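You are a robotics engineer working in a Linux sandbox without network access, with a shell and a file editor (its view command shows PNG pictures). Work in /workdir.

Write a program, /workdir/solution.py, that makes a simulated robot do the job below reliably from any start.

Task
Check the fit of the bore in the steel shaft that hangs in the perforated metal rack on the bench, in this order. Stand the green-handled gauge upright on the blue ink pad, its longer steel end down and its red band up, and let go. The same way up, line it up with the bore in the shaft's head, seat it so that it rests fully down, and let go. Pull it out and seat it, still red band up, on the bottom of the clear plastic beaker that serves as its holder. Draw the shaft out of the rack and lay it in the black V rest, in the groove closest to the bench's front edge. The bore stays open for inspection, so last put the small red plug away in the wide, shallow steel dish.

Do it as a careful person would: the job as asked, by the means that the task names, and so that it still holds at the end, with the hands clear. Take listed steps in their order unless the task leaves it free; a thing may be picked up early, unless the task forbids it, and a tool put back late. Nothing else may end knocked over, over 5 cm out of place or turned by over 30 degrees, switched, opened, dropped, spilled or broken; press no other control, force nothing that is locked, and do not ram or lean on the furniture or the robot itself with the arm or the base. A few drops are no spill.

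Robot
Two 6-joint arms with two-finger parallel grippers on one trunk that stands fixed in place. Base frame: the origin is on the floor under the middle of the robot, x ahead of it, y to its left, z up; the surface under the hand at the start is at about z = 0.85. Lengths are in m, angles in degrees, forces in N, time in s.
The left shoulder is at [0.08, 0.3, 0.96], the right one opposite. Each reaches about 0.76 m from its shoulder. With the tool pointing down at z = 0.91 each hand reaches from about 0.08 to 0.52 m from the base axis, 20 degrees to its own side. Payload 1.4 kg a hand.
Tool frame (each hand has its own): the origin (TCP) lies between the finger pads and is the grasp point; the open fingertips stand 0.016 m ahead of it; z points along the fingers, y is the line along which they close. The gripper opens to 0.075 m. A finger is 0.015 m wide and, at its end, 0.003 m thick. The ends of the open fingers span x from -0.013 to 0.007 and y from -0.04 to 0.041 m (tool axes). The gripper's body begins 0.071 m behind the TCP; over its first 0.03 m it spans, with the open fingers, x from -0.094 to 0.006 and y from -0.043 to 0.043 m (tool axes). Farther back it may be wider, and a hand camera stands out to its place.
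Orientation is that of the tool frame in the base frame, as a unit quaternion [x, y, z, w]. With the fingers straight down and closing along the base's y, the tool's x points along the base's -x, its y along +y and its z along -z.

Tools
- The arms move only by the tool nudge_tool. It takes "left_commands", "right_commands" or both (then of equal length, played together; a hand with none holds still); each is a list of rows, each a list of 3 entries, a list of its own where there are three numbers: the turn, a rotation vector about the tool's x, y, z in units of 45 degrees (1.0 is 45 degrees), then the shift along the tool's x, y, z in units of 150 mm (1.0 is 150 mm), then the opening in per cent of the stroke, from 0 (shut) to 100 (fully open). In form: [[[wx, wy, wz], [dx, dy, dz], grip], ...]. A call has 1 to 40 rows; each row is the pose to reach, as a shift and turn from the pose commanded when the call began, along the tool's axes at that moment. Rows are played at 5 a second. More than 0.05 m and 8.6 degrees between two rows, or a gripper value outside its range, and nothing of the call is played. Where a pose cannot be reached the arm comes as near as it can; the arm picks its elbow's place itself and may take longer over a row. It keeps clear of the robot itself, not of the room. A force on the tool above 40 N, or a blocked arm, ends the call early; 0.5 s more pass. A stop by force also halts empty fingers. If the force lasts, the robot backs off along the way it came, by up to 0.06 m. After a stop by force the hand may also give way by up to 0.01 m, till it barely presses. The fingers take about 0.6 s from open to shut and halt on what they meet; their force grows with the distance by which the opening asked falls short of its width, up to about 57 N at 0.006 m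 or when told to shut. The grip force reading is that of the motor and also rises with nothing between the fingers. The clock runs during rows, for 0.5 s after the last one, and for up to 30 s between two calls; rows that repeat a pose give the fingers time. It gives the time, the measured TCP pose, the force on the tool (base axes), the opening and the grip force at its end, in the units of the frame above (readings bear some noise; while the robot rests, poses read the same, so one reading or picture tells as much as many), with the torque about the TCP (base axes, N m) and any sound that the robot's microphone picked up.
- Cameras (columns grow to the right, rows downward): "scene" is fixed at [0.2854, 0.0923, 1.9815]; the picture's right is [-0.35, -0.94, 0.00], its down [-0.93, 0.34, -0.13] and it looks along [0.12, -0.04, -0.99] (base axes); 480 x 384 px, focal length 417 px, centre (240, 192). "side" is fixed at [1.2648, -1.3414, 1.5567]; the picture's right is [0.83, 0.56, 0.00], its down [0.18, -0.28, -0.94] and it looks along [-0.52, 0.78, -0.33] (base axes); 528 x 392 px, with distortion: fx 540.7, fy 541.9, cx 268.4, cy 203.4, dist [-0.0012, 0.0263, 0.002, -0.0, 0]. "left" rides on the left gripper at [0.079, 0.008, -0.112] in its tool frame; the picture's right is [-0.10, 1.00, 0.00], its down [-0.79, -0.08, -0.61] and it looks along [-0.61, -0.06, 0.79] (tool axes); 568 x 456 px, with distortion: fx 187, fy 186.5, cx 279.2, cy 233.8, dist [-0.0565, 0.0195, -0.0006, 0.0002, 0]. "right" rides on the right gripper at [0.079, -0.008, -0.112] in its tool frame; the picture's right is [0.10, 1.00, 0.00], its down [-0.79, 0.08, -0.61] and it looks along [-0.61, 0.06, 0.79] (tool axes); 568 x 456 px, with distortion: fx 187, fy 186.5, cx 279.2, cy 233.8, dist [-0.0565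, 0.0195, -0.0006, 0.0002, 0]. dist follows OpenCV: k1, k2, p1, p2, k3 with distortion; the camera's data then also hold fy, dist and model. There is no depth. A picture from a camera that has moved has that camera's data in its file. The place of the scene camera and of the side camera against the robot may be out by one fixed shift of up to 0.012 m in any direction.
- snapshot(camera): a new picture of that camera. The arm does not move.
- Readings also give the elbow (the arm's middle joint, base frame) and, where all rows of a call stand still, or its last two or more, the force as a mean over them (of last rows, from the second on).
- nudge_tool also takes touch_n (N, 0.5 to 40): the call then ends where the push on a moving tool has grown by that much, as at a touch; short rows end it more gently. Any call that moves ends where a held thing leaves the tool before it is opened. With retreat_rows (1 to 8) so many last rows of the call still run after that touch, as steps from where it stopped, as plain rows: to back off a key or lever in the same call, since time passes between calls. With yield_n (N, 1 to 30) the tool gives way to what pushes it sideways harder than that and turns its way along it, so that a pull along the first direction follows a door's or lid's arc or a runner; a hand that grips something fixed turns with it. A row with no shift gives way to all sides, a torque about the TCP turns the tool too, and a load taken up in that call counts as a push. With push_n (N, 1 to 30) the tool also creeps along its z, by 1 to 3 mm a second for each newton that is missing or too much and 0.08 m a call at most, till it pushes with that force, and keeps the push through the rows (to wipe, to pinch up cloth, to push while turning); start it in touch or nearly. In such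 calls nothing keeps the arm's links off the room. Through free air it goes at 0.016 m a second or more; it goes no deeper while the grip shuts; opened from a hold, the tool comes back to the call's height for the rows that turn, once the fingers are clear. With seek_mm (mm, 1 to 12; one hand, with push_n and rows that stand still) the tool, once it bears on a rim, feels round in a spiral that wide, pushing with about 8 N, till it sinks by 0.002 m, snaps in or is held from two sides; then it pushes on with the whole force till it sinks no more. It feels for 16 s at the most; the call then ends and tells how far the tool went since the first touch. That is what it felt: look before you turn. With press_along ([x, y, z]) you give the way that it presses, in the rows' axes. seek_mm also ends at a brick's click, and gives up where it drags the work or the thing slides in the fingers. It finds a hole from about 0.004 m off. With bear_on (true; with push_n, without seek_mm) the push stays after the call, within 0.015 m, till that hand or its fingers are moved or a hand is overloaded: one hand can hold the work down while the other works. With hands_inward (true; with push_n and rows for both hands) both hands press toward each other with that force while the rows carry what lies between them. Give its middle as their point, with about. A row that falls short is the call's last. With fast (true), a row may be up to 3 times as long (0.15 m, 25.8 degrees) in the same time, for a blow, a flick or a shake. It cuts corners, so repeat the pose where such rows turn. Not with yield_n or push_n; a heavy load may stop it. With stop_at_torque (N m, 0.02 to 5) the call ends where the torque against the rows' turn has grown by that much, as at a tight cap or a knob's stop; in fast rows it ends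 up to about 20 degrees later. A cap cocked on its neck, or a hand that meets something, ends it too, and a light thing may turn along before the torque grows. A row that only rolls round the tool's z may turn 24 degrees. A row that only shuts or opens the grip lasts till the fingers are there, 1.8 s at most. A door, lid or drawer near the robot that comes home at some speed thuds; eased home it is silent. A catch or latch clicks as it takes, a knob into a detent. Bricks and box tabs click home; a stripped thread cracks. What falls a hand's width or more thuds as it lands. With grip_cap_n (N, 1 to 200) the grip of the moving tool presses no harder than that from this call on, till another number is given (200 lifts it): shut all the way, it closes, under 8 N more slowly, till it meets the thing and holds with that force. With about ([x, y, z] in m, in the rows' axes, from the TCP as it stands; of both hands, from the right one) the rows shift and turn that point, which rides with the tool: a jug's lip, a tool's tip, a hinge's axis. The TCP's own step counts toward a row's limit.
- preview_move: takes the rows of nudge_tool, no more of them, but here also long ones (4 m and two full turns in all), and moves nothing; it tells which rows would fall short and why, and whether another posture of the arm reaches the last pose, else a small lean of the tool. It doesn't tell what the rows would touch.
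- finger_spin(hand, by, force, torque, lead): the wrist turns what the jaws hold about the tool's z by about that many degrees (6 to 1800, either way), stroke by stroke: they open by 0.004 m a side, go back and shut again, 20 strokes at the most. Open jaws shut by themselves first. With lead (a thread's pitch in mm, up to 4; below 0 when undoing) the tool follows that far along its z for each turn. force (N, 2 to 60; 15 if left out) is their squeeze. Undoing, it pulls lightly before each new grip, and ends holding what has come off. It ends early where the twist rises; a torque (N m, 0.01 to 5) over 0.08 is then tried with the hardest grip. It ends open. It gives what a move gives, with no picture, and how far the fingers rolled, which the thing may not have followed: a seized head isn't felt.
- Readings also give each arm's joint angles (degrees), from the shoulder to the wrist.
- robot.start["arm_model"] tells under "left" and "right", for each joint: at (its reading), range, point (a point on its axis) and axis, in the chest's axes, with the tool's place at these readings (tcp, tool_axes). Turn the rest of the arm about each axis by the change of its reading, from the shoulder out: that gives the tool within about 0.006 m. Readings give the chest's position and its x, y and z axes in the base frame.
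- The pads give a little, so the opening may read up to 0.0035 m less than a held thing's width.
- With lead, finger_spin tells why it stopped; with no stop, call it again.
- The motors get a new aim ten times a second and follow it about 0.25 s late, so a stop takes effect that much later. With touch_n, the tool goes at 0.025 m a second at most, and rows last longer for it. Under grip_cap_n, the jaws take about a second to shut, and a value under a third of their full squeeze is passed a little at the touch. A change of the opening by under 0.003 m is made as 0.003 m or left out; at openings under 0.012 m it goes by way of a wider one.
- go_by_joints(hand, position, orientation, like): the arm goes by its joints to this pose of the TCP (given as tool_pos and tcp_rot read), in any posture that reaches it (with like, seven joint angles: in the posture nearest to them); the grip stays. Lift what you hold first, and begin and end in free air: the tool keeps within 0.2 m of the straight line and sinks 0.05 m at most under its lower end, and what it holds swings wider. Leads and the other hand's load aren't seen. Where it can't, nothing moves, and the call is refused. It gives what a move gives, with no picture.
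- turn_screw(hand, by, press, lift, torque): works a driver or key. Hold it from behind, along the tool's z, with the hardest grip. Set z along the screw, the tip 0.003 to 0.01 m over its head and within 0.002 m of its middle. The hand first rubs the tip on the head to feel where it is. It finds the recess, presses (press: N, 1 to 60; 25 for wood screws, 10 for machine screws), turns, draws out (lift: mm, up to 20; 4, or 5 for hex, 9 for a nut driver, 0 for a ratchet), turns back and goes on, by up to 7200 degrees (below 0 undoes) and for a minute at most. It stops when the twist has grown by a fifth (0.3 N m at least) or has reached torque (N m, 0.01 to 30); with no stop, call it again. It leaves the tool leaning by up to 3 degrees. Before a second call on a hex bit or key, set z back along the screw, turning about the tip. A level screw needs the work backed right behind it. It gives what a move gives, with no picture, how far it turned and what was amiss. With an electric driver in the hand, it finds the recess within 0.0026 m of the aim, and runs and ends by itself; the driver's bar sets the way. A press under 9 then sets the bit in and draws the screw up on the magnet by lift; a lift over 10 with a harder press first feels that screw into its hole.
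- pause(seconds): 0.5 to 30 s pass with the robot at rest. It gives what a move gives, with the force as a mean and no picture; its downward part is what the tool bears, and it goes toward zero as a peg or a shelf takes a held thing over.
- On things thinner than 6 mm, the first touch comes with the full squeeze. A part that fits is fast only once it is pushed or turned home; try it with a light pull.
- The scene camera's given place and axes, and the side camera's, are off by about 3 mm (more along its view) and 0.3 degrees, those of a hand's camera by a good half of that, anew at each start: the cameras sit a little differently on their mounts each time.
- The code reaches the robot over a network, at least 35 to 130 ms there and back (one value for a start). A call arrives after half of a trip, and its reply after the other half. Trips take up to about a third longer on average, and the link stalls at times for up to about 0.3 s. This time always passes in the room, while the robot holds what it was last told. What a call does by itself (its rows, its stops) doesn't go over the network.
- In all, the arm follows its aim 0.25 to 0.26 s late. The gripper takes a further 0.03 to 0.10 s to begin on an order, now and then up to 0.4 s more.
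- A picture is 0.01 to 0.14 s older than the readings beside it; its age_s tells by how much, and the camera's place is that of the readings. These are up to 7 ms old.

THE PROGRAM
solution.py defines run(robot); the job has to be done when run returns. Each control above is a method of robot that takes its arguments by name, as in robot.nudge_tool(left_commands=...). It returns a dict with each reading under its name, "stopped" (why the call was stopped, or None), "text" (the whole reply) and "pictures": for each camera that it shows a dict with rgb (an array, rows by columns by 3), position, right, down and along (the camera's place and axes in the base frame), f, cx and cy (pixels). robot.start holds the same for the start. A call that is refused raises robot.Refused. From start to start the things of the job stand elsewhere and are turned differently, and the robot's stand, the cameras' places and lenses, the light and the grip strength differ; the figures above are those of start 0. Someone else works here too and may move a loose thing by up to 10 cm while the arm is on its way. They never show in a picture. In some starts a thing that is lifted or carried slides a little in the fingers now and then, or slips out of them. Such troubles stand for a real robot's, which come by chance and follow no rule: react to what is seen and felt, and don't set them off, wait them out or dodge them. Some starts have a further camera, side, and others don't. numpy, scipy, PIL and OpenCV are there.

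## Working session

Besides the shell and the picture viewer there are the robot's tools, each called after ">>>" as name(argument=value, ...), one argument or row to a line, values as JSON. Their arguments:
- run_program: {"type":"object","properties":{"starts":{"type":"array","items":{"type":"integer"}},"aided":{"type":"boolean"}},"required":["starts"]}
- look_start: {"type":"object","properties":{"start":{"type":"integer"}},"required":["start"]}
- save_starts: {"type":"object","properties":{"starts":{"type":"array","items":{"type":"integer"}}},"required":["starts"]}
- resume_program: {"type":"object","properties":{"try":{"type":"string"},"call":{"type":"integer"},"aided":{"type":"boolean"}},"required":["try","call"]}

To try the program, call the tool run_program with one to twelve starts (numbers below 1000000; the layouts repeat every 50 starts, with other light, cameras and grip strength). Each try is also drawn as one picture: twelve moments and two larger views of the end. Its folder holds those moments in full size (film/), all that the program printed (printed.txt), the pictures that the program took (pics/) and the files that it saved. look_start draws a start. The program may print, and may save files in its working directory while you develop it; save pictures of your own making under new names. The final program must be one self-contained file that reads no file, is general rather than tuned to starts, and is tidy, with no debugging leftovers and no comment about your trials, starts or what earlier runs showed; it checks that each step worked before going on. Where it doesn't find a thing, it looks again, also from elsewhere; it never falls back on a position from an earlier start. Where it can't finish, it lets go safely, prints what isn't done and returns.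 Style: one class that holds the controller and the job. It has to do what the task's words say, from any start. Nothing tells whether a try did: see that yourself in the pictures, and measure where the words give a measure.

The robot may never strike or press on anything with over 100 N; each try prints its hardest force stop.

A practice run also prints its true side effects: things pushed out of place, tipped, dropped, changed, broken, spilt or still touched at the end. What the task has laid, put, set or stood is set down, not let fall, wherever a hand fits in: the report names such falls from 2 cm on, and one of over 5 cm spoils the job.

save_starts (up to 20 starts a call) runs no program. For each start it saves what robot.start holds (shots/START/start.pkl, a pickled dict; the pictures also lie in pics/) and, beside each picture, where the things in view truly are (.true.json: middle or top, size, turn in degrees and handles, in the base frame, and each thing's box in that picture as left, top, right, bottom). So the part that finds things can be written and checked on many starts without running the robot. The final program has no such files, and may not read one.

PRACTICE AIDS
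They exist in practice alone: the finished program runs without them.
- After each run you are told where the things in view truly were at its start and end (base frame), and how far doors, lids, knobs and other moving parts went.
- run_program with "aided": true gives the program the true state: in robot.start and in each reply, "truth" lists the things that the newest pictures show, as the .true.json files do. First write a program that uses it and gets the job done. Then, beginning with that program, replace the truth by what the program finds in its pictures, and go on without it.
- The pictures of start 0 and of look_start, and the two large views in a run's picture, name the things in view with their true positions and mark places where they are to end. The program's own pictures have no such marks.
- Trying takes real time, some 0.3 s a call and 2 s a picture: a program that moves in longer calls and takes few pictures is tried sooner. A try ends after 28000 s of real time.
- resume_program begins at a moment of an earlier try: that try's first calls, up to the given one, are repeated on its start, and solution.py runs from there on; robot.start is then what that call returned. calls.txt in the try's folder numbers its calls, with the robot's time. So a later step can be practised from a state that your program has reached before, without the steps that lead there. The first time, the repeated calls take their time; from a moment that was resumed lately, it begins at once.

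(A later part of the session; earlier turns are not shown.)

```bash
cd /workdir; ls; ls runs | tail -20; wc -l src/*.py; cat dev/build.py
```

```text
dev
pics
runs
shots
solution.py
src
src_041
src_049
src_053
src_old
start0
v
049_start109
049_start140
049_start147
049_start178
050_start107
050_start109
051_start107
052_start109
053_start110
053_start111
053_start112
053_start113
053_start114
053_start115
053_start116
053_start117
053_start118
053_start119
053_start120
053_start159
  238 src/a_geometry.py
  181 src/b_things.py
  388 src/c_vision.py
  345 src/d_motion.py
  234 src/e_survey.py
  177 src/f_plan.py
  366 src/g_job.py
 1929 total
import glob,sys
def build():
    s=''.join(open(f).read() for f in sorted(glob.glob('/workdir/src/[a-z]_*.py')))
    open('/workdir/dev/job.py','w').write(s); return s
if __name__=='__main__':
    s=build()
    if 'final' in sys.argv:
        open('/workdir/solution.py','w').write(s+'\n\ndef run(robot):\n    BoreCheck(robot).work()\n')
```

```bash
cd /workdir; cat src/g_job.py
```

```text
    # Handling things.

    def spun(self, stance):
        """The present grip, spun about the thing's axis to face as the stance does."""
        grip = self.arms[stance.hand].load.grip
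        spin = np.arctan2(*stance.hold[1::-1, 1]) - np.arctan2(*grip[1::-1, 1])
        return turn("z", spin) @ grip

    def measure_load(self, hand, views):
        """Finds how a thing sits in the fingers, slid or turned, and tells whether it is seen.

        The hand's own camera hardly shows a turn about the line along which the fingers close,
        so in doubt the other hand looks along that line.
        """
        load, tool, other = self.arms[hand].load, self.tool(hand), OTHER[hand]
        name, abreast = load.name, other in [view.camera for view in views]
        slid = self.track(name, views, LEANED if abreast else SLID, tool)
        turned = self.track(name, views, TURNED, tool, 1.12 * slid)
        if not abreast and (turned or load.shaken or not slid):
            guess = self.things[name]
            side = self.watch(other, place(middle_of(name, guess)), (15, 25, 40), tool[:3, 1])
            self.park(other)
            self.things[name] = guess
            turned = self.track(name, side, TURNED, tool)
            slid = self.track(name, views, SLID, tool)
        if slid or turned:
            load.grip, load.width = inverse(self.things[name]) @ tool, self.gap(hand)
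        return bool(slid or turned)

    def check_load(self, hand):
        """Looks at a load again after a setback, or where the fingers feel that it has moved."""
        load = self.arms[hand].load
        if load.shaken or abs(self.gap(hand) - load.width) > 0.0012:
            self.measure_load(hand, [self.look(hand)])

    def slide(self, hand, way):
        """Takes a load out of its seat (way 1) or into it (-1), and tells how far short it ends.

        Each stride starts from where the tool has got to.  Where the load sticks, the push grows
        by some newtons; in a snug fit it is also rocked about its foot, wider and wider, and goes
        on at the lean that has set it free.
        """
        arm = self.arms[hand]
        poses, snug = arm.way_out.poses[::way], arm.way_out.kind == "bore"
        poses = np.vstack([between(first, last, 40) for first, last in zip(poses, poses[1:])])
        marks = way * poses[:, 2, 3]
        done = farthest = way * self.tool(hand)[2, 3]
        foot = shift(place(inverse(arm.load.grip)))
        closing = np.array([0, 1, 0, 0, 0, 0])
        across = np.r_[np.cross(closing[:3], arm.load.grip[2, :3]), 0, 0, 0]
        lean, stuck, push = np.zeros(6), 0, 1.0 * snug
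        while marks[-1] - done > 0.003 and stuck < (44 if snug else 5 + 2 * way):
            rock = snug * 0.18 * DEG * (stuck % 22) * (np.cos(stuck) * closing
                                                       + 0.6 * np.sin(stuck) * across)
            stride = min(np.searchsorted(marks, done + (0.004 if snug else 0.02)), len(poses) - 1)
            goal = poses[stride] @ foot @ twist(lean + rock) @ inverse(foot)
            arm.aim = self.read_joints(hand)
            self.move({hand: [self.joints_for(hand, goal)]},
                      {hand: WEIGHTS[arm.load.name][0] + way * push}, hops=True)
            done = way * self.tool(hand)[2, 3]
            if done > farthest + 0.002:
                lean, stuck, push = lean + rock, 0, max(0.6 * push, snug)
            else:
                stuck, push = stuck + 1, min(push + (0.3 if snug else 0.9), 5.5)
            farthest = max(farthest, done)
        return marks[-1] - done

    def enter_bore(self, hand, grip):
        """Dips the gauge's end aslant into the bore, draws it against the wall and rights it."""
        arm, mouth = self.arms[hand], self.things["shaft"] @ lift(BORE_MOUTH[1][0])
        bearing = np.arctan2(*(place(arm.foot) - place(mouth))[1::-1])
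        toward = shift(place(mouth)) @ turn("z", bearing)
        upright = inverse(toward) @ mouth @ grip
        corners = [toward @ shift([x, 0, z]) @ turn("y", lean * DEG) @ upright
                   for x, z, lean in BORE_ENTRY]
        self.glide(hand, corners[0])
        self.settle(hand, 0.001, 0.003)
        for first, last in zip(corners, corners[1:]):
            self.move({hand: self.joints_for(hand, between(first, last, 7))},
                      {hand: WEIGHTS["gauge"][0] - 1.2 * (last is not corners[1])})

    def let_go(self, hand, gap):
        """Opens the fingers and draws them back."""
        arm = self.arms[hand]
        arm.load = arm.way_out = None
        self.open_to(hand, min(gap, STROKE))
        back = self.pose_at(hand, arm.aim) @ lift(-BACK_OFF * np.linspace(1, 0, 5))
        self.glide(hand, back[np.argmax(slack(self.joints_for(hand, back)) > 0)], 0.06)

    def grasp(self, name, stance):
        """Goes to a thing, looks at it again from there, and shuts the fingers on it."""
        hand, arm, kind = stance.hand, self.arms[stance.hand], stance.site.kind
        before, arm.opening = self.things[name], stance.gap
        spin = np.arctan2(*(inverse(before) @ stance.site.path[0])[1::-1, 0])
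        hold = turn("z", spin) @ stance.hold
        self.travel(hand, before @ hold @ lift(-BACK_OFF))
        self.settle(hand)
        lying = abs(before[2, 2]) < 0.5
        spread = {"air": (1, 1, 0, 6, 6, 5), "beaker": (3, 3, 0, 5, 5, 1)}.get(
            kind, (0, 0, 4 * lying, 5, 5, 1))
        views = []
        for way in [(-0.02, 0.0)] + [(0.0,)] * (kind == "air"):
            views.append(self.look(hand))
            if not self.track(name, views, spread):
                raise Setback(f"the {name} isn't where it was")
            self.glide(hand, self.things[name] @ hold @ lift(way), 0.04)
            self.settle(hand, 0.002, 0.003, 2)
        self.open_to(hand, 0.0)
        if abs(self.gap(hand) - stance.width) > 0.006:
            raise Setback(f"the fingers missed the {name}")
        pose = inverse(self.tool(hand)) @ self.things[name]
        pose[1, 3] = 0
        arm.load = Record(name=name, grip=inverse(pose), width=self.gap(hand), lean=stance.lean,
                          source=stance.site, shaken=False)
        arm.centre = pose @ lift(WEIGHTS[name][1])

    def take(self, name, stance):
        """Takes a thing up where it rests, and notes its way out."""
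        hand, arm = stance.hand, self.arms[stance.hand]
        self.park(OTHER[hand])
        self.seats[name] = "unknown"
        self.grasp(name, stance)
        path = stance.site.path
        arm.way_out = Record(poses=path @ inverse(path[0]) @ self.tool(hand), kind=stance.site.kind)
        self.bear({hand: WEIGHTS[name][0]})

    def draw_out(self, hand):
        """Lifts a load out of its seat; one that sticks is let down again."""
        arm = self.arms[hand]
        name = arm.load.name
        if self.slide(hand, 1) > 0.008:
            self.slide(hand, -1)
            self.bear({hand: 0.0})
            self.let_go(hand, self.gap(hand) + 0.03)
            raise Setback(f"the {name} doesn't come free")
        arm.way_out = None
        self.bear({hand: WEIGHTS[name][0]}, 2)

    def hand_over(self, name, giving, taking):
        """Passes a thing from one hand to the other."""
        giver, taker = giving.hand, taking.hand
        self.travel(giver, giving.site.path[0] @ self.spun(giving))
        self.settle(giver)
        self.things[name] = self.tool(giver) @ inverse(self.arms[giver].load.grip)
        self.grasp(name, taking)
        self.arms[taker].load.source = self.arms[giver].load.source
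        shares = np.linspace(0, WEIGHTS[name][0], 19)
        bearable = self.strain(taker, self.arms[taker].aim, shares) < self.arms[taker].strain_limit
        self.bear({giver: 0.0, taker: shares[bearable].max(initial=0)})
        self.let_go(giver, giving.gap)
        self.park(giver)
        self.bear({taker: WEIGHTS[name][0]}, 2)

    def bore_views(self, hand, point):
        """Two pictures of a point over the shaft from different sides, each fixed on the shaft."""
        views = [self.look(hand)]
        for _ in range(2):
            across = np.cross(place(views[-1].pose) - point, [0, 0, 1])
            views += self.watch(OTHER[hand], point, (15, 25), across)
        self.park(OTHER[hand])
        views = [view for view in views if self.anchor(view, "shaft")]
        if len(views) < 2:
            raise Setback("the shaft's head isn't seen")
        return views[-2:]

    def line_up(self, name, stance):
        """Brings a held thing over its seat, and in line with it by what the pictures show."""
        hand, kind, bearer = stance.hand, stance.site.kind, stance.site.bearer
        self.park(OTHER[hand])
        above = lift(np.array([0.02, 0.01, 0.0])) @ stance.site.path[-1] @ self.spun(stance)
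        self.travel(hand, above[np.argmax(slack(self.joints_for(hand, above)) > 0)])
        for _ in range(3):
            self.settle(hand)
            if kind == "bore":
                views = self.bore_views(hand, place(stance.site.path[-1]))
            else:
                views = [self.look(hand), self.look("scene")]
            if bearer not in (None, "shaft"):
                self.confirm(bearer, views, (0, 0, 2 * (kind == "pad"), 4, 4, 0))
                stance.site = self.target(kind)
            if not self.measure_load(hand, views):
                raise Setback(f"the {name} isn't seen in the {hand} hand")
            self.arms[hand].load.shaken = False
            top, pose = stance.site.path[-1], self.things[name]
            self.glide(hand, lift(0.004) @ top @ self.spun(stance))
            if (length((place(pose) - place(top))[:2]) < 0.008
                    and axis_of(pose) @ axis_of(top) > np.cos(4 * DEG)):
                break
        self.settle(hand, 0.001, 0.006)

    def set_down(self, name, stance):
        """Lowers a thing till its seat bears it, lets go, and looks whether it rests there."""
        hand, arm, kind = stance.hand, self.arms[stance.hand], stance.site.kind
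        arm.way_out = Record(poses=stance.site.path @ self.spun(stance), kind=kind)
        if kind == "bore":
            self.enter_bore(hand, self.spun(stance))
        self.slide(hand, -1)
        self.bear({hand: -1.0})
        if self.tool(hand)[2, 3] > arm.way_out.poses[0, 2, 3] + 0.011:
            raise Setback(f"the {name} doesn't go down")
        self.bear({hand: 0.0})
        self.things[name], self.seats[name] = stance.site.path[0], kind
        self.done |= {kind} & {step[1] for step in self.steps_left()[:1]}
        self.let_go(hand, stance.gap)
        views = [self.look(hand), self.look("scene")]
        self.confirm(name, views, (0, 0, 0, 4, 4, 3))
        if self.seat_of(name) != kind:
            raise Setback(f"the {name} doesn't rest in its place")
        self.things[name][2, 3] = stance.site.path[0][2, 3]

    def make_room(self, site):
        """Draws the beaker a little aside by the gauge in it, where it bars the shaft's way."""
        spot = self.spot_for_beaker(site)
        gauge, way = self.things["gauge"], spot - place(self.things["beaker"])
        if length(way) < 0.01:
            return
        path = shift([place(gauge), spot + 0.012 * way / length(way), spot])
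        path[:, 2, 3] = gauge[2, 3] + np.array([0, 0.003, 0.003])
        way_aside = Record(kind="beaker", spare=SEATS["beaker"].spare, cost=0.0, path=path)
        grips = grips_of("gauge")
        found = [self.best_stances(hand, "gauge", grips, [way_aside]) for hand in HANDS]
        totals = np.array([grips.cost + costs for _, costs in found])
        if np.isinf(totals.min()):
            raise Setback("no grip serves to draw the beaker aside")
        side, number = np.unravel_index(totals.argmin(), totals.shape)
        stance = found[side][0][number]
        stance.site = site_at("beaker", gauge)
        self.done.discard("beaker")
        self.take("gauge", stance)
        self.glide(stance.hand, path[1:] @ self.spun(stance), 0.02)
        self.things["beaker"] = shift(spot)
        self.confirm("beaker", [self.look(stance.hand), self.look("scene")], (0, 0, 0, 4, 4, 0))
        stance.site = self.target("beaker")
        self.set_down("gauge", stance)

    def advance(self, name, stances):
        """Does the next part of a plan."""
        if not stances:
            self.seats[name] = "unknown"
            raise Setback(f"no grip serves to move the {name}")
        if not self.holder(name):
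            self.take(name, stances[0])
            self.draw_out(stances[0].hand)
        elif len(stances) == 4:
            self.hand_over(name, *stances[1:3])
        else:
            self.line_up(name, stances[1])
            self.set_down(name, stances[1])

    def bring(self, name, kind):
        """Brings a thing to a seat; where no grip serves both ends, it is put down on the way."""
        for thing in name, SEATS[kind].bearer:
            if thing in self.unseen:
                raise Setback(f"the {thing} isn't seen")
        if kind == "rest" and not self.holder(name) and self.least_cost(
                name, self.target(kind)) > CRAMPED_COST:
            self.make_room(self.target(kind))
        for _ in range(7):
            if self.holder(name):
                self.check_load(self.holder(name))
            cost, stances = self.plan(name, [self.target(kind)])
            detour = DETOUR_COST + self.least_cost(name, self.target(kind))
            if cost > detour:
                further, aside = self.plan_aside(name)
                stances = aside if further + detour < cost else stances
            self.advance(name, stances)
            if self.seats[name] == kind:
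                return
        raise Setback(f"the {name} doesn't get to its place")

    # The job.

    def recover(self):
        """Takes stock of what the hands hold, and gets both out of the cameras' way."""
        for hand in sorted(HANDS, key=lambda hand: self.arms[hand].weight):
            arm, other = self.arms[hand], self.arms[OTHER[hand]]
            if other.load and self.gap(OTHER[hand]) > EMPTY_GAP:
                arm.load = None
            elif arm.load and self.gap(hand) < EMPTY_GAP:
                self.things[arm.load.name], arm.load = arm.load.source.path[0], None
        for hand, arm in self.arms.items():
            arm.weight = min(WEIGHTS[arm.load.name][0], arm.weight) if arm.load else 0.0
            self.adopt_pose(hand)
        for hand, arm in self.arms.items():
            room = self.clearance(hand, arm.aim, self.gap(hand), self.obstacles(), other="laden")
            if not arm.load and (room < 0.02 or arm.opening == 0):
                self.let_go(hand, max(self.gap(hand) + 0.02, arm.opening))
        for hand in sorted(HANDS, key=lambda hand: bool(self.arms[hand].load)):
            arm = self.arms[hand]
            if not arm.load:
                self.park(hand)
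                continue
            arm.load.shaken = True
            self.bear({hand: WEIGHTS[arm.load.name][0]}, 3)
            if arm.way_out is not None:
                self.draw_out(hand)
            stance = self.cheapest(hand, self.air_sites(
                arm.load.name, np.multiply(WAITING_POINTS, [1, HANDS[hand], 1])))
            if stance:
                self.travel(hand, stance.site.path[0] @ self.spun(stance))

    def steps_left(self):
        return [step for step in STEPS if step[1] not in self.done]

    def work(self):
        """Does the steps in their order, and looks the bench over before, after and in trouble."""
        for attempt in range(ROUNDS):
            try:
                if attempt == 0:
                    self.wake()
                self.recover()
                self.survey()
                if not self.steps_left() and not self.unseen & set(HOLDS):
                    print("All steps are done.")
                    return
                for name, kind, _ in self.steps_left():
                    self.bring(name, kind)
            except self.troubles as trouble:
                print(f"Setback: {trouble}.")
                self.setbacks += 1
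        self.give_up()

    def carry_aside(self, hand):
        """Takes a load, just as it is held, over the freest spot of the bench."""
        arm = self.arms[hand]
        centres, radii = self.balls(hand, arm.aim, self.gap(hand), arm.load)
        x, y, yaw = combinations(*FREE_SPOTS, np.arange(0, 360, 20) * DEG)
        pose = self.pose_at(hand, arm.aim)
        pose[:3, 3] = 0, 0, pose[2, 3] - (centres[:, 2] - radii).min()
        poses = resting(self.edge + x + 0.03, y, yaw, pose)
        poses = poses[slack(self.joints_for(hand, [poses, lift(0.04) @ poses])).min(0) > 0]
        room = self.clearance(hand, self.joints_for(hand, poses), STROKE, self.obstacles()[1:],
                              arm.load)
        self.travel(hand, lift(0.04) @ poses[room.argmax()])

    def lower(self, hand):
        """Lowers a load straight down till something bears it, and lets go."""
        arm, tool = self.arms[hand], self.tool(hand)
        arm.way_out = Record(poses=lift([BENCH - tool[2, 3], 0]) @ tool, kind="bench")
        self.slide(hand, -1)
        self.bear({hand: 0.0})
        self.things[arm.load.name] = self.tool(hand) @ inverse(arm.load.grip)
        self.let_go(hand, STROKE)

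    def give_up(self):
        """Sets down what the hands hold, in ever simpler ways, and tells what isn't done."""
        for attempt in range(5):
            try:
                if attempt < 4:
                    self.recover()
                for name in filter(self.holder, HOLDS):
                    while self.holder(name) and attempt < 2:
                        self.advance(name, self.plan_aside(name)[1])
                    if self.holder(name) and attempt < 4:
                        self.carry_aside(self.holder(name))
                    if self.holder(name):
                        self.lower(self.holder(name))
                    self.recover()
                break
            except self.troubles as trouble:
                print(f"Setback: {trouble}.")
        for _, _, words in self.steps_left():
            print(f"Not done: {words}.")
        for name in self.unseen & set(HOLDS):
            print(f"Not seen at the end: the {name}.")
```

```bash
cd /workdir; cat src/d_motion.py
```

```text
class Setback(Exception):
    """A step went wrong; the job looks at the bench again and takes it up afresh."""


class BoreCheck:
    """The controller of both arms, and the job."""

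    def __init__(self, robot):
        self.robot = robot
        self.readings = robot.start
        self.troubles = Setback, robot.Refused, ValueError, LookupError, cv2.error
        self.random = np.random.default_rng(0)
        self.holes = self.edge = self.first_picture = self.beaker_home = None
        self.scene_fix = np.eye(4)
        self.things = {}
        self.seats = {}
        self.unseen = set()
        self.done = set()
        self.setbacks = 0
        self.arms = {}
        chest = np.array(robot.start["chest position"])
        for hand, side in HANDS.items():
            arm = self.arms[hand] = Record(
                foot=shift(chest + [0.06, 0.3 * side, 0]), error=ERROR_MEAN.copy(), sightings=[],
                bias=np.zeros(6), drag=np.zeros(6), weight=0.0, centre=np.eye(4), opening=STROKE,
                load=None, way_out=None, strain_limit=STRAIN_LIMIT)
            arm.aim, arm.command = self.read_joints(hand), self.read_pose(hand)

    # Where the arms are.

    def read_pose(self, hand):
        """The tool's pose as the motors tell it."""
        pose = shift(self.readings[hand + "_tool_pos"])
        pose[:3, :3] = Rotation.from_quat(self.readings[hand + "_tcp_rot"]).as_matrix()
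        return pose

    def read_joints(self, hand):
        return solve_joints(inverse(self.arms[hand].foot) @ self.read_pose(hand))

    def pose_at(self, hand, joints, error=None):
        """The tool's true pose at these joint readings."""
        error = self.arms[hand].error if error is None else error
        return shift(error[6:9]) @ self.arms[hand].foot @ links(joints + error[:6])[-1]

    def tool(self, hand):
        return self.pose_at(hand, self.read_joints(hand))

    def joints_for(self, hand, pose):
        """The joint readings at which the tool truly has this pose."""
        arm = self.arms[hand]
        return solve_joints(inverse(shift(arm.error[6:9]) @ arm.foot) @ pose) - arm.error[:6]

    def gap(self, hand):
        return self.readings[hand + "_finger_gap"]

    # Moving.

    def command_for(self, hand, joints, bias, drag, weight):
        """The poses to ask for, so that the soft joints come to rest at these angles.

        The drag tells, from -1 to 1, which way each joint has turned last.
        """
        frames = links(joints)
        axes = np.stack([frame[..., :3, k] for frame, k in zip(frames, (2, 1, 1, 1, 0, 2))], -2)
        centre = place(frames[-1] @ self.arms[hand].centre)
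        levers = np.stack([centre - place(frame) for frame in frames[:6]], -2)
        sag = np.cross(axes, levers)[..., 2] * np.asarray(weight)[..., None] / JOINT_STIFFNESS
        lead = bias + sag + drag * (JOINT_DRAG + LOAD_DRAG * np.abs(sag))
        return self.arms[hand].foot @ links(within_range(joints + lead))[-1]

    def strain(self, hand, joints, weight):
        """How far the tool truly hangs off its command."""
        command = self.command_for(hand, joints, self.arms[hand].bias, 0, weight)
        return length(place(command) - place(self.pose_at(hand, joints)))

    def adopt_pose(self, hand):
        """Makes the arm stay where it is."""
        arm = self.arms[hand]
        arm.aim, arm.bias, arm.drag = self.read_joints(hand), np.zeros(6), np.zeros(6)
        self.move({hand: [arm.aim]}, hops=True)

    def call(self, control, commands, **arguments):
        """Works one of the robot's controls, which leaves the hands with these commands.

        An early stop, or a hand that has lost its load, is a setback.
        """
        reply = getattr(self.robot, control)(**arguments)
        if "left_tool_pos" in reply:
            self.readings = reply
        stop = reply.get("stopped") or next((key for key in reply if "out of reach" in key), "")
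        for hand, command in commands.items():
            self.arms[hand].command = self.read_pose(hand) if stop else command
            self.arms[hand].strain_limit *= 0.9 if "blocked" in stop else 1
        if stop:
            raise Setback(f"a move ended early: {stop}")
        for hand, arm in self.arms.items():
            if arm.load and self.gap(hand) < EMPTY_GAP:
                raise Setback(f"the {arm.load.name} has left the {hand} hand")
        return reply

    def hop(self, hand, command):
        """Commands one pose outright, or by rows where the robot declines that."""
        try:
            self.call("go_by_joints", {hand: command}, hand=hand, position=place(command).tolist(),
                      orientation=Rotation.from_matrix(command[:3, :3]).as_quat().tolist(),
                      like=list(self.readings[hand + "_joint angles"]))
        except self.robot.Refused:
            self.nudge({hand: between(self.arms[hand].command, command, 3)})

    def nudge(self, plans):
        """Commands rows of poses, and the fingers' opening, for one hand or both."""
        rows = {hand + "_commands": [[(row[:3] / (45 * DEG)).tolist(), (row[3:] / 0.15).tolist(),
                                      float(100 * self.arms[hand].opening / STROKE)]
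                                     for row in untwist(inverse(self.arms[hand].command) @ poses)]
                for hand, poses in plans.items()}
        self.call("nudge_tool", {hand: poses[-1] for hand, poses in plans.items()}, **rows)

    def move(self, paths, weights=None, hops=False):
        """Plays rows of joint angles, while the weight that each hand bears changes evenly.

        Rows of nudge_tool take a large strain for a blocked arm, the sooner if the tool hardly
        moves, so there the arm hops.
        """
        count, plans = max(map(len, paths.values())), {}
        for hand, path in paths.items():
            arm = self.arms[hand]
            if slack(np.array(path)).min() < -3 * DEG:
                raise Setback(f"the {hand} arm can't reach")
            path = within_range(np.vstack([path] + [path[-1]] * (count - len(path))))
            biases, drags = [], []
            for step in np.diff(np.vstack([arm.aim, path]), axis=0):
                arm.drag = np.clip(arm.drag + step / (0.25 * DEG), -1, 1)
                arm.bias = arm.bias * np.exp(-np.abs(step) / (15 * DEG))
                biases.append(arm.bias)
                drags.append(arm.drag)
            loads = np.linspace(arm.weight, (weights or {}).get(hand, arm.weight), count + 1)
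            plans[hand] = self.command_for(hand, path, np.array(biases), np.array(drags), loads[1:])
            way = length(place(self.pose_at(hand, path[-1]) - self.pose_at(hand, arm.aim)))
            limit = arm.strain_limit * (0.55 if way < 0.01 and len(paths) == 1 else 1)
            hops = hops or self.strain(hand, path, loads[-1]).max() > limit
            arm.aim, arm.weight = path[-1], loads[-1]
        if hops:
            for row, hand in itertools.product(range(count), plans):
                self.hop(hand, plans[hand][row])
        else:
            for first in range(0, count, 40):
                self.nudge({hand: poses[first:first + 40] for hand, poses in plans.items()})

    def pace(self, hand, path, speed):
        """Rows along a way of joint angles, eased at both ends, at a speed in m/s at most."""
        path = np.vstack([self.arms[hand].aim, path])
        marks = np.linspace(0, len(path) - 1, 12 * len(path) - 11)
        path = np.column_stack([np.interp(marks, range(len(path)), column) for column in path.T])
        poses = links(path)[-1]
        steps = untwist(inverse(poses[:-1]) @ poses[1:])
        turning = np.maximum(length(steps[:, :3]), np.abs(np.diff(path, axis=0)).max(1))
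        rows = np.r_[0, np.cumsum(np.maximum(length(steps[:, 3:]) / (speed / 5),
                                             turning / min(5.5 * DEG, speed * 0.9)) + 1e-9)]
        count = int(np.ceil(rows[-1])) + (2 if rows[-1] > 2 else 0)
        ease = np.minimum(1, np.minimum(np.arange(1, count + 1), np.arange(count, 0, -1)) / 3)
        marks = np.cumsum(ease) / ease.sum() * rows[-1]
        return np.column_stack([np.interp(marks, rows, column) for column in path.T])

    def glide(self, hand, poses, speed=0.05):
        """Takes the tool through one or more poses on straight lines."""
        poses = [self.pose_at(hand, self.arms[hand].aim), *np.reshape(poses, (-1, 4, 4))]
        path = self.joints_for(hand, np.vstack([between(first, last, 8)
                                                for first, last in zip(poses, poses[1:])]))
        self.move({hand: self.pace(hand, path, speed)})

    def bear(self, weights, rows=5):
        """Lets hands take up or give up weight, in newtons, where they are."""
        self.move({hand: [self.arms[hand].aim] * rows for hand in weights}, weights)

    def miss(self, hand):
        """How far the tool rests from where it was sent."""
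        return place(self.tool(hand)) - place(self.pose_at(hand, self.arms[hand].aim))

    def settle(self, hand, across=0.0015, height=0.004, tries=6):
        """Corrects the command in free air until the tool rests where it was sent."""
        arm = self.arms[hand]
        for _ in range(tries):
            miss, joints = self.miss(hand), self.read_joints(hand)
            if length(miss[:2]) < across and abs(miss[2]) < height:
                return
            goal, arm.aim = arm.aim, joints
            arm.bias = arm.bias + 0.6 * np.clip(goal - joints, -2 * DEG, 2 * DEG)
            self.move({hand: [goal] * 2})

    def open_to(self, hand, opening):
        """Sets the fingers' opening and gives them time."""
        self.arms[hand].opening = opening
        self.nudge({hand: np.array([self.arms[hand].command] * 3)})

    # Keeping clear.

    def obstacles(self, ignore=()):
        """The furniture, and the things that no hand holds."""
        solids = [box((-1, -2, 0), (2, 2, BENCH)), box((-1, -0.15, 0), (0.13, 0.15, 3)),
                  box((-1, -0.5, 0), (0.13, 0.5, 0.92))]
        if self.holes is None:
            return solids + [box((0.5, -2, 0), (2, 2, 1.05))]
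        (front, right, _), (back, left, _) = self.holes.min(0), self.holes.max(0)
        solids += [box((front - 0.057, right - 0.06, 0), (back + 0.06, left + 0.06, RACK_TOP)),
                   box((front - 0.057, right - 0.085, 0), (back, right, BENCH + 0.012)),
                   box((front - 0.075, left + 0.07, 0), (2, 2, 0.96)),
                   box((front + 0.02, left + 0.09, 0), (2, 2, 1.5)),
                   box((front + 0.18, -2, 0), (2, right, 1.0))]
        held = [arm.load.name for arm in self.arms.values() if arm.load]
        for name, pose in self.things.items():
            if name not in held and name not in ignore:
                solids += solids_of(name, pose)
        return solids

    def balls(self, hand, joints, gap, load=None):
        arm = self.arms[hand]
        if load:
            load = balls_of(load.name, inverse(load.grip))
        centres, radii = arm_balls(joints + arm.error[:6], gap, load)
        return centres + place(arm.foot) + arm.error[6:9], radii

    def resting_balls(self, hand, laden=False):
        """The balls that cover an arm where it is now."""
        load = self.arms[hand].load if laden else None
        return self.balls(hand, self.read_joints(hand), self.gap(hand), load)

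    def clearance(self, hand, joints, gap, solids, load=None, other=True):
        """The room that an arm has at each set of joint angles.

        The fingertips need less, and the beaker, which tips at a touch, needs twice as much.
        """
        centres, radii = self.balls(hand, joints, gap, load)
        beaker = solids_of("beaker", self.things["beaker"]) if "beaker" in self.things else []
        room = np.minimum(distance_to(solids, centres), (distance_to(beaker, centres) + radii) / 2)
        if other:
            others = self.resting_balls(OTHER[hand], other == "laden")
            room = np.minimum(room, apart(centres, *others))
        return ((room - radii) / np.clip(radii / 0.009, 0.3, 1)).min(-1)

    def route(self, hand, goal):
        """Joint angles that lead round all obstacles to the goal.

        The room has to grow on the way from either end: at once, or else after some grace.
        """
        arm, solids = self.arms[hand], self.obstacles()

        def room(joints):
            return self.clearance(hand, joints, self.gap(hand), solids, arm.load, "laden")

        ends = np.array([arm.aim, goal])
        at_ends = room(ends) - 0.003

        def free(joints):
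            way = np.maximum(np.abs(joints[:, None] - ends).max(-1) - grace, 0)
            return room(joints) > np.minimum((at_ends + 0.06 * way).min(1), 0.025)

        for grace, scatter in itertools.product((0.0, 0.15, 0.4, 0.8), (0.2, 0.35, 0.5)):
            share = np.clip(self.random.uniform(-0.3, 1.3, (120, 1)), 0, 1)
            nodes = ends[0] + share * (ends[1] - ends[0]) + scatter * self.random.random((120, 1)) \
                * (self.random.standard_normal((120, 6)) * 0.7 + [0, -1, -0.7, 0.7, 0, 0])
            nodes = nodes[slack(nodes) > 0]
            nodes = np.vstack([ends, nodes[free(nodes)]])
            spans = length((nodes[:, None] - nodes) * [1, 1, 0.8, 0.5, 0.4, 0.25])
            queue, reached = [(0.0, 0.0, (0,))], set()
            while queue:
                _, cost, path = heapq.heappop(queue)
                if path[-1] in reached:
                    continue
                if len(path) > 1:
                    first, last = nodes[list(path[-2:])]
                    count = 2 + int(np.abs(last - first).max() / (1.5 * DEG))
                    if not free(np.linspace(first, last, count)).all():
                        continue
                if path[-1] == 1:
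                    return nodes[list(path[1:])]
                reached.add(path[-1])
                for node in set(range(len(nodes))) - reached:
                    further = cost + spans[path[-1], node] + 0.05
                    heapq.heappush(queue, (further + spans[node, 1], further, path + (node,)))
        raise Setback(f"the {hand} arm has no free way")

    def travel(self, hand, pose):
        """Takes the tool to a pose by a free way."""
        speed = 0.1 if self.arms[hand].load else 0.16
        self.move({hand: self.pace(hand, self.route(hand, self.joints_for(hand, pose)), speed)})

    def park(self, hand):
        side = HANDS[hand]
        pose = aim([0.28, 0.56 * side, 1.15], 50 * DEG * side, 45 * DEG)
        if length(place(self.tool(hand)) - place(pose)) > 0.04:
            self.travel(hand, pose)

    # Looking.

    def look(self, camera):
        """A new picture, with the camera's true pose as far as it is known."""
        view = new_view(self.call("snapshot", {}, camera=camera)["pictures"][camera])
        view.camera = camera
        if camera in HANDS:
            view.joints = self.read_joints(camera)
            view.mount = inverse(self.arms[camera].foot @ links(view.joints)[-1]) @ view.pose
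            view.pose = self.arms[camera].mount = view.mount
            for side in (1, -1):
                finger = (FINGER_HULL + [0, self.gap(camera) / 2, 0]) * [1, side, 1]
                cv2.fillConvexPoly(view.free, cv2.convexHull(
                    project(view, finger).astype(np.int32)), 0)
            view.free[int(project(view, np.array(BODY_EDGE))[1]):] = 0
            view.pose = self.camera_pose(view, self.arms[camera].error)
        else:
            view.pose, view.first = self.scene_fix @ view.pose, self.first_picture
        for hand in set(HANDS) - {camera}:
            centres, radii = self.resting_balls(hand)
            for centre, radius in zip(centres, radii):
                pixels = project(view, centre + 1.25 * radius * SPHERE)
                if np.abs(pixels).max() < 9999:
                    cv2.fillConvexPoly(view.free, cv2.convexHull(pixels.astype(np.int32)), 0)
        for hand, arm in self.arms.items():
            if arm.load:
                self.things[arm.load.name] = self.tool(hand) @ inverse(arm.load.grip)
        return view

    def camera_pose(self, view, error):
        return self.pose_at(view.camera, view.joints, error) @ view.mount @ twist(error[9:])

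    def sight(self, view):
        """Fixes a hand's view on the rack's holes and calibrates that arm with it."""
        arm = self.arms[view.camera]
        spread = np.r_[[DEG] * 3, [0.004] * 3] * (3.0, 1.5, 0.7)[min(len(arm.sightings), 2)]
        pivot = place(self.pose_at(view.camera, view.joints))
        pose, quality = sight_rack(view, self.holes, pivot, spread)
        if quality < 0.3:
            return False
        view.pose = pose
        arm.sightings = arm.sightings[-7:] + [
            Record(camera=view.camera, joints=view.joints, mount=view.mount, pose=pose)]

        def misses(error):
            return np.concatenate(
                [untwist(inverse(seen.pose) @ self.camera_pose(seen, error)) / SIGHTING_SPREAD
                 for seen in arm.sightings] + [(error - ERROR_MEAN) / ERROR_SPREAD])
        arm.error = least_squares(misses, arm.error, x_scale=ERROR_SPREAD, loss="soft_l1",
                                  f_scale=2).x
        return True
```

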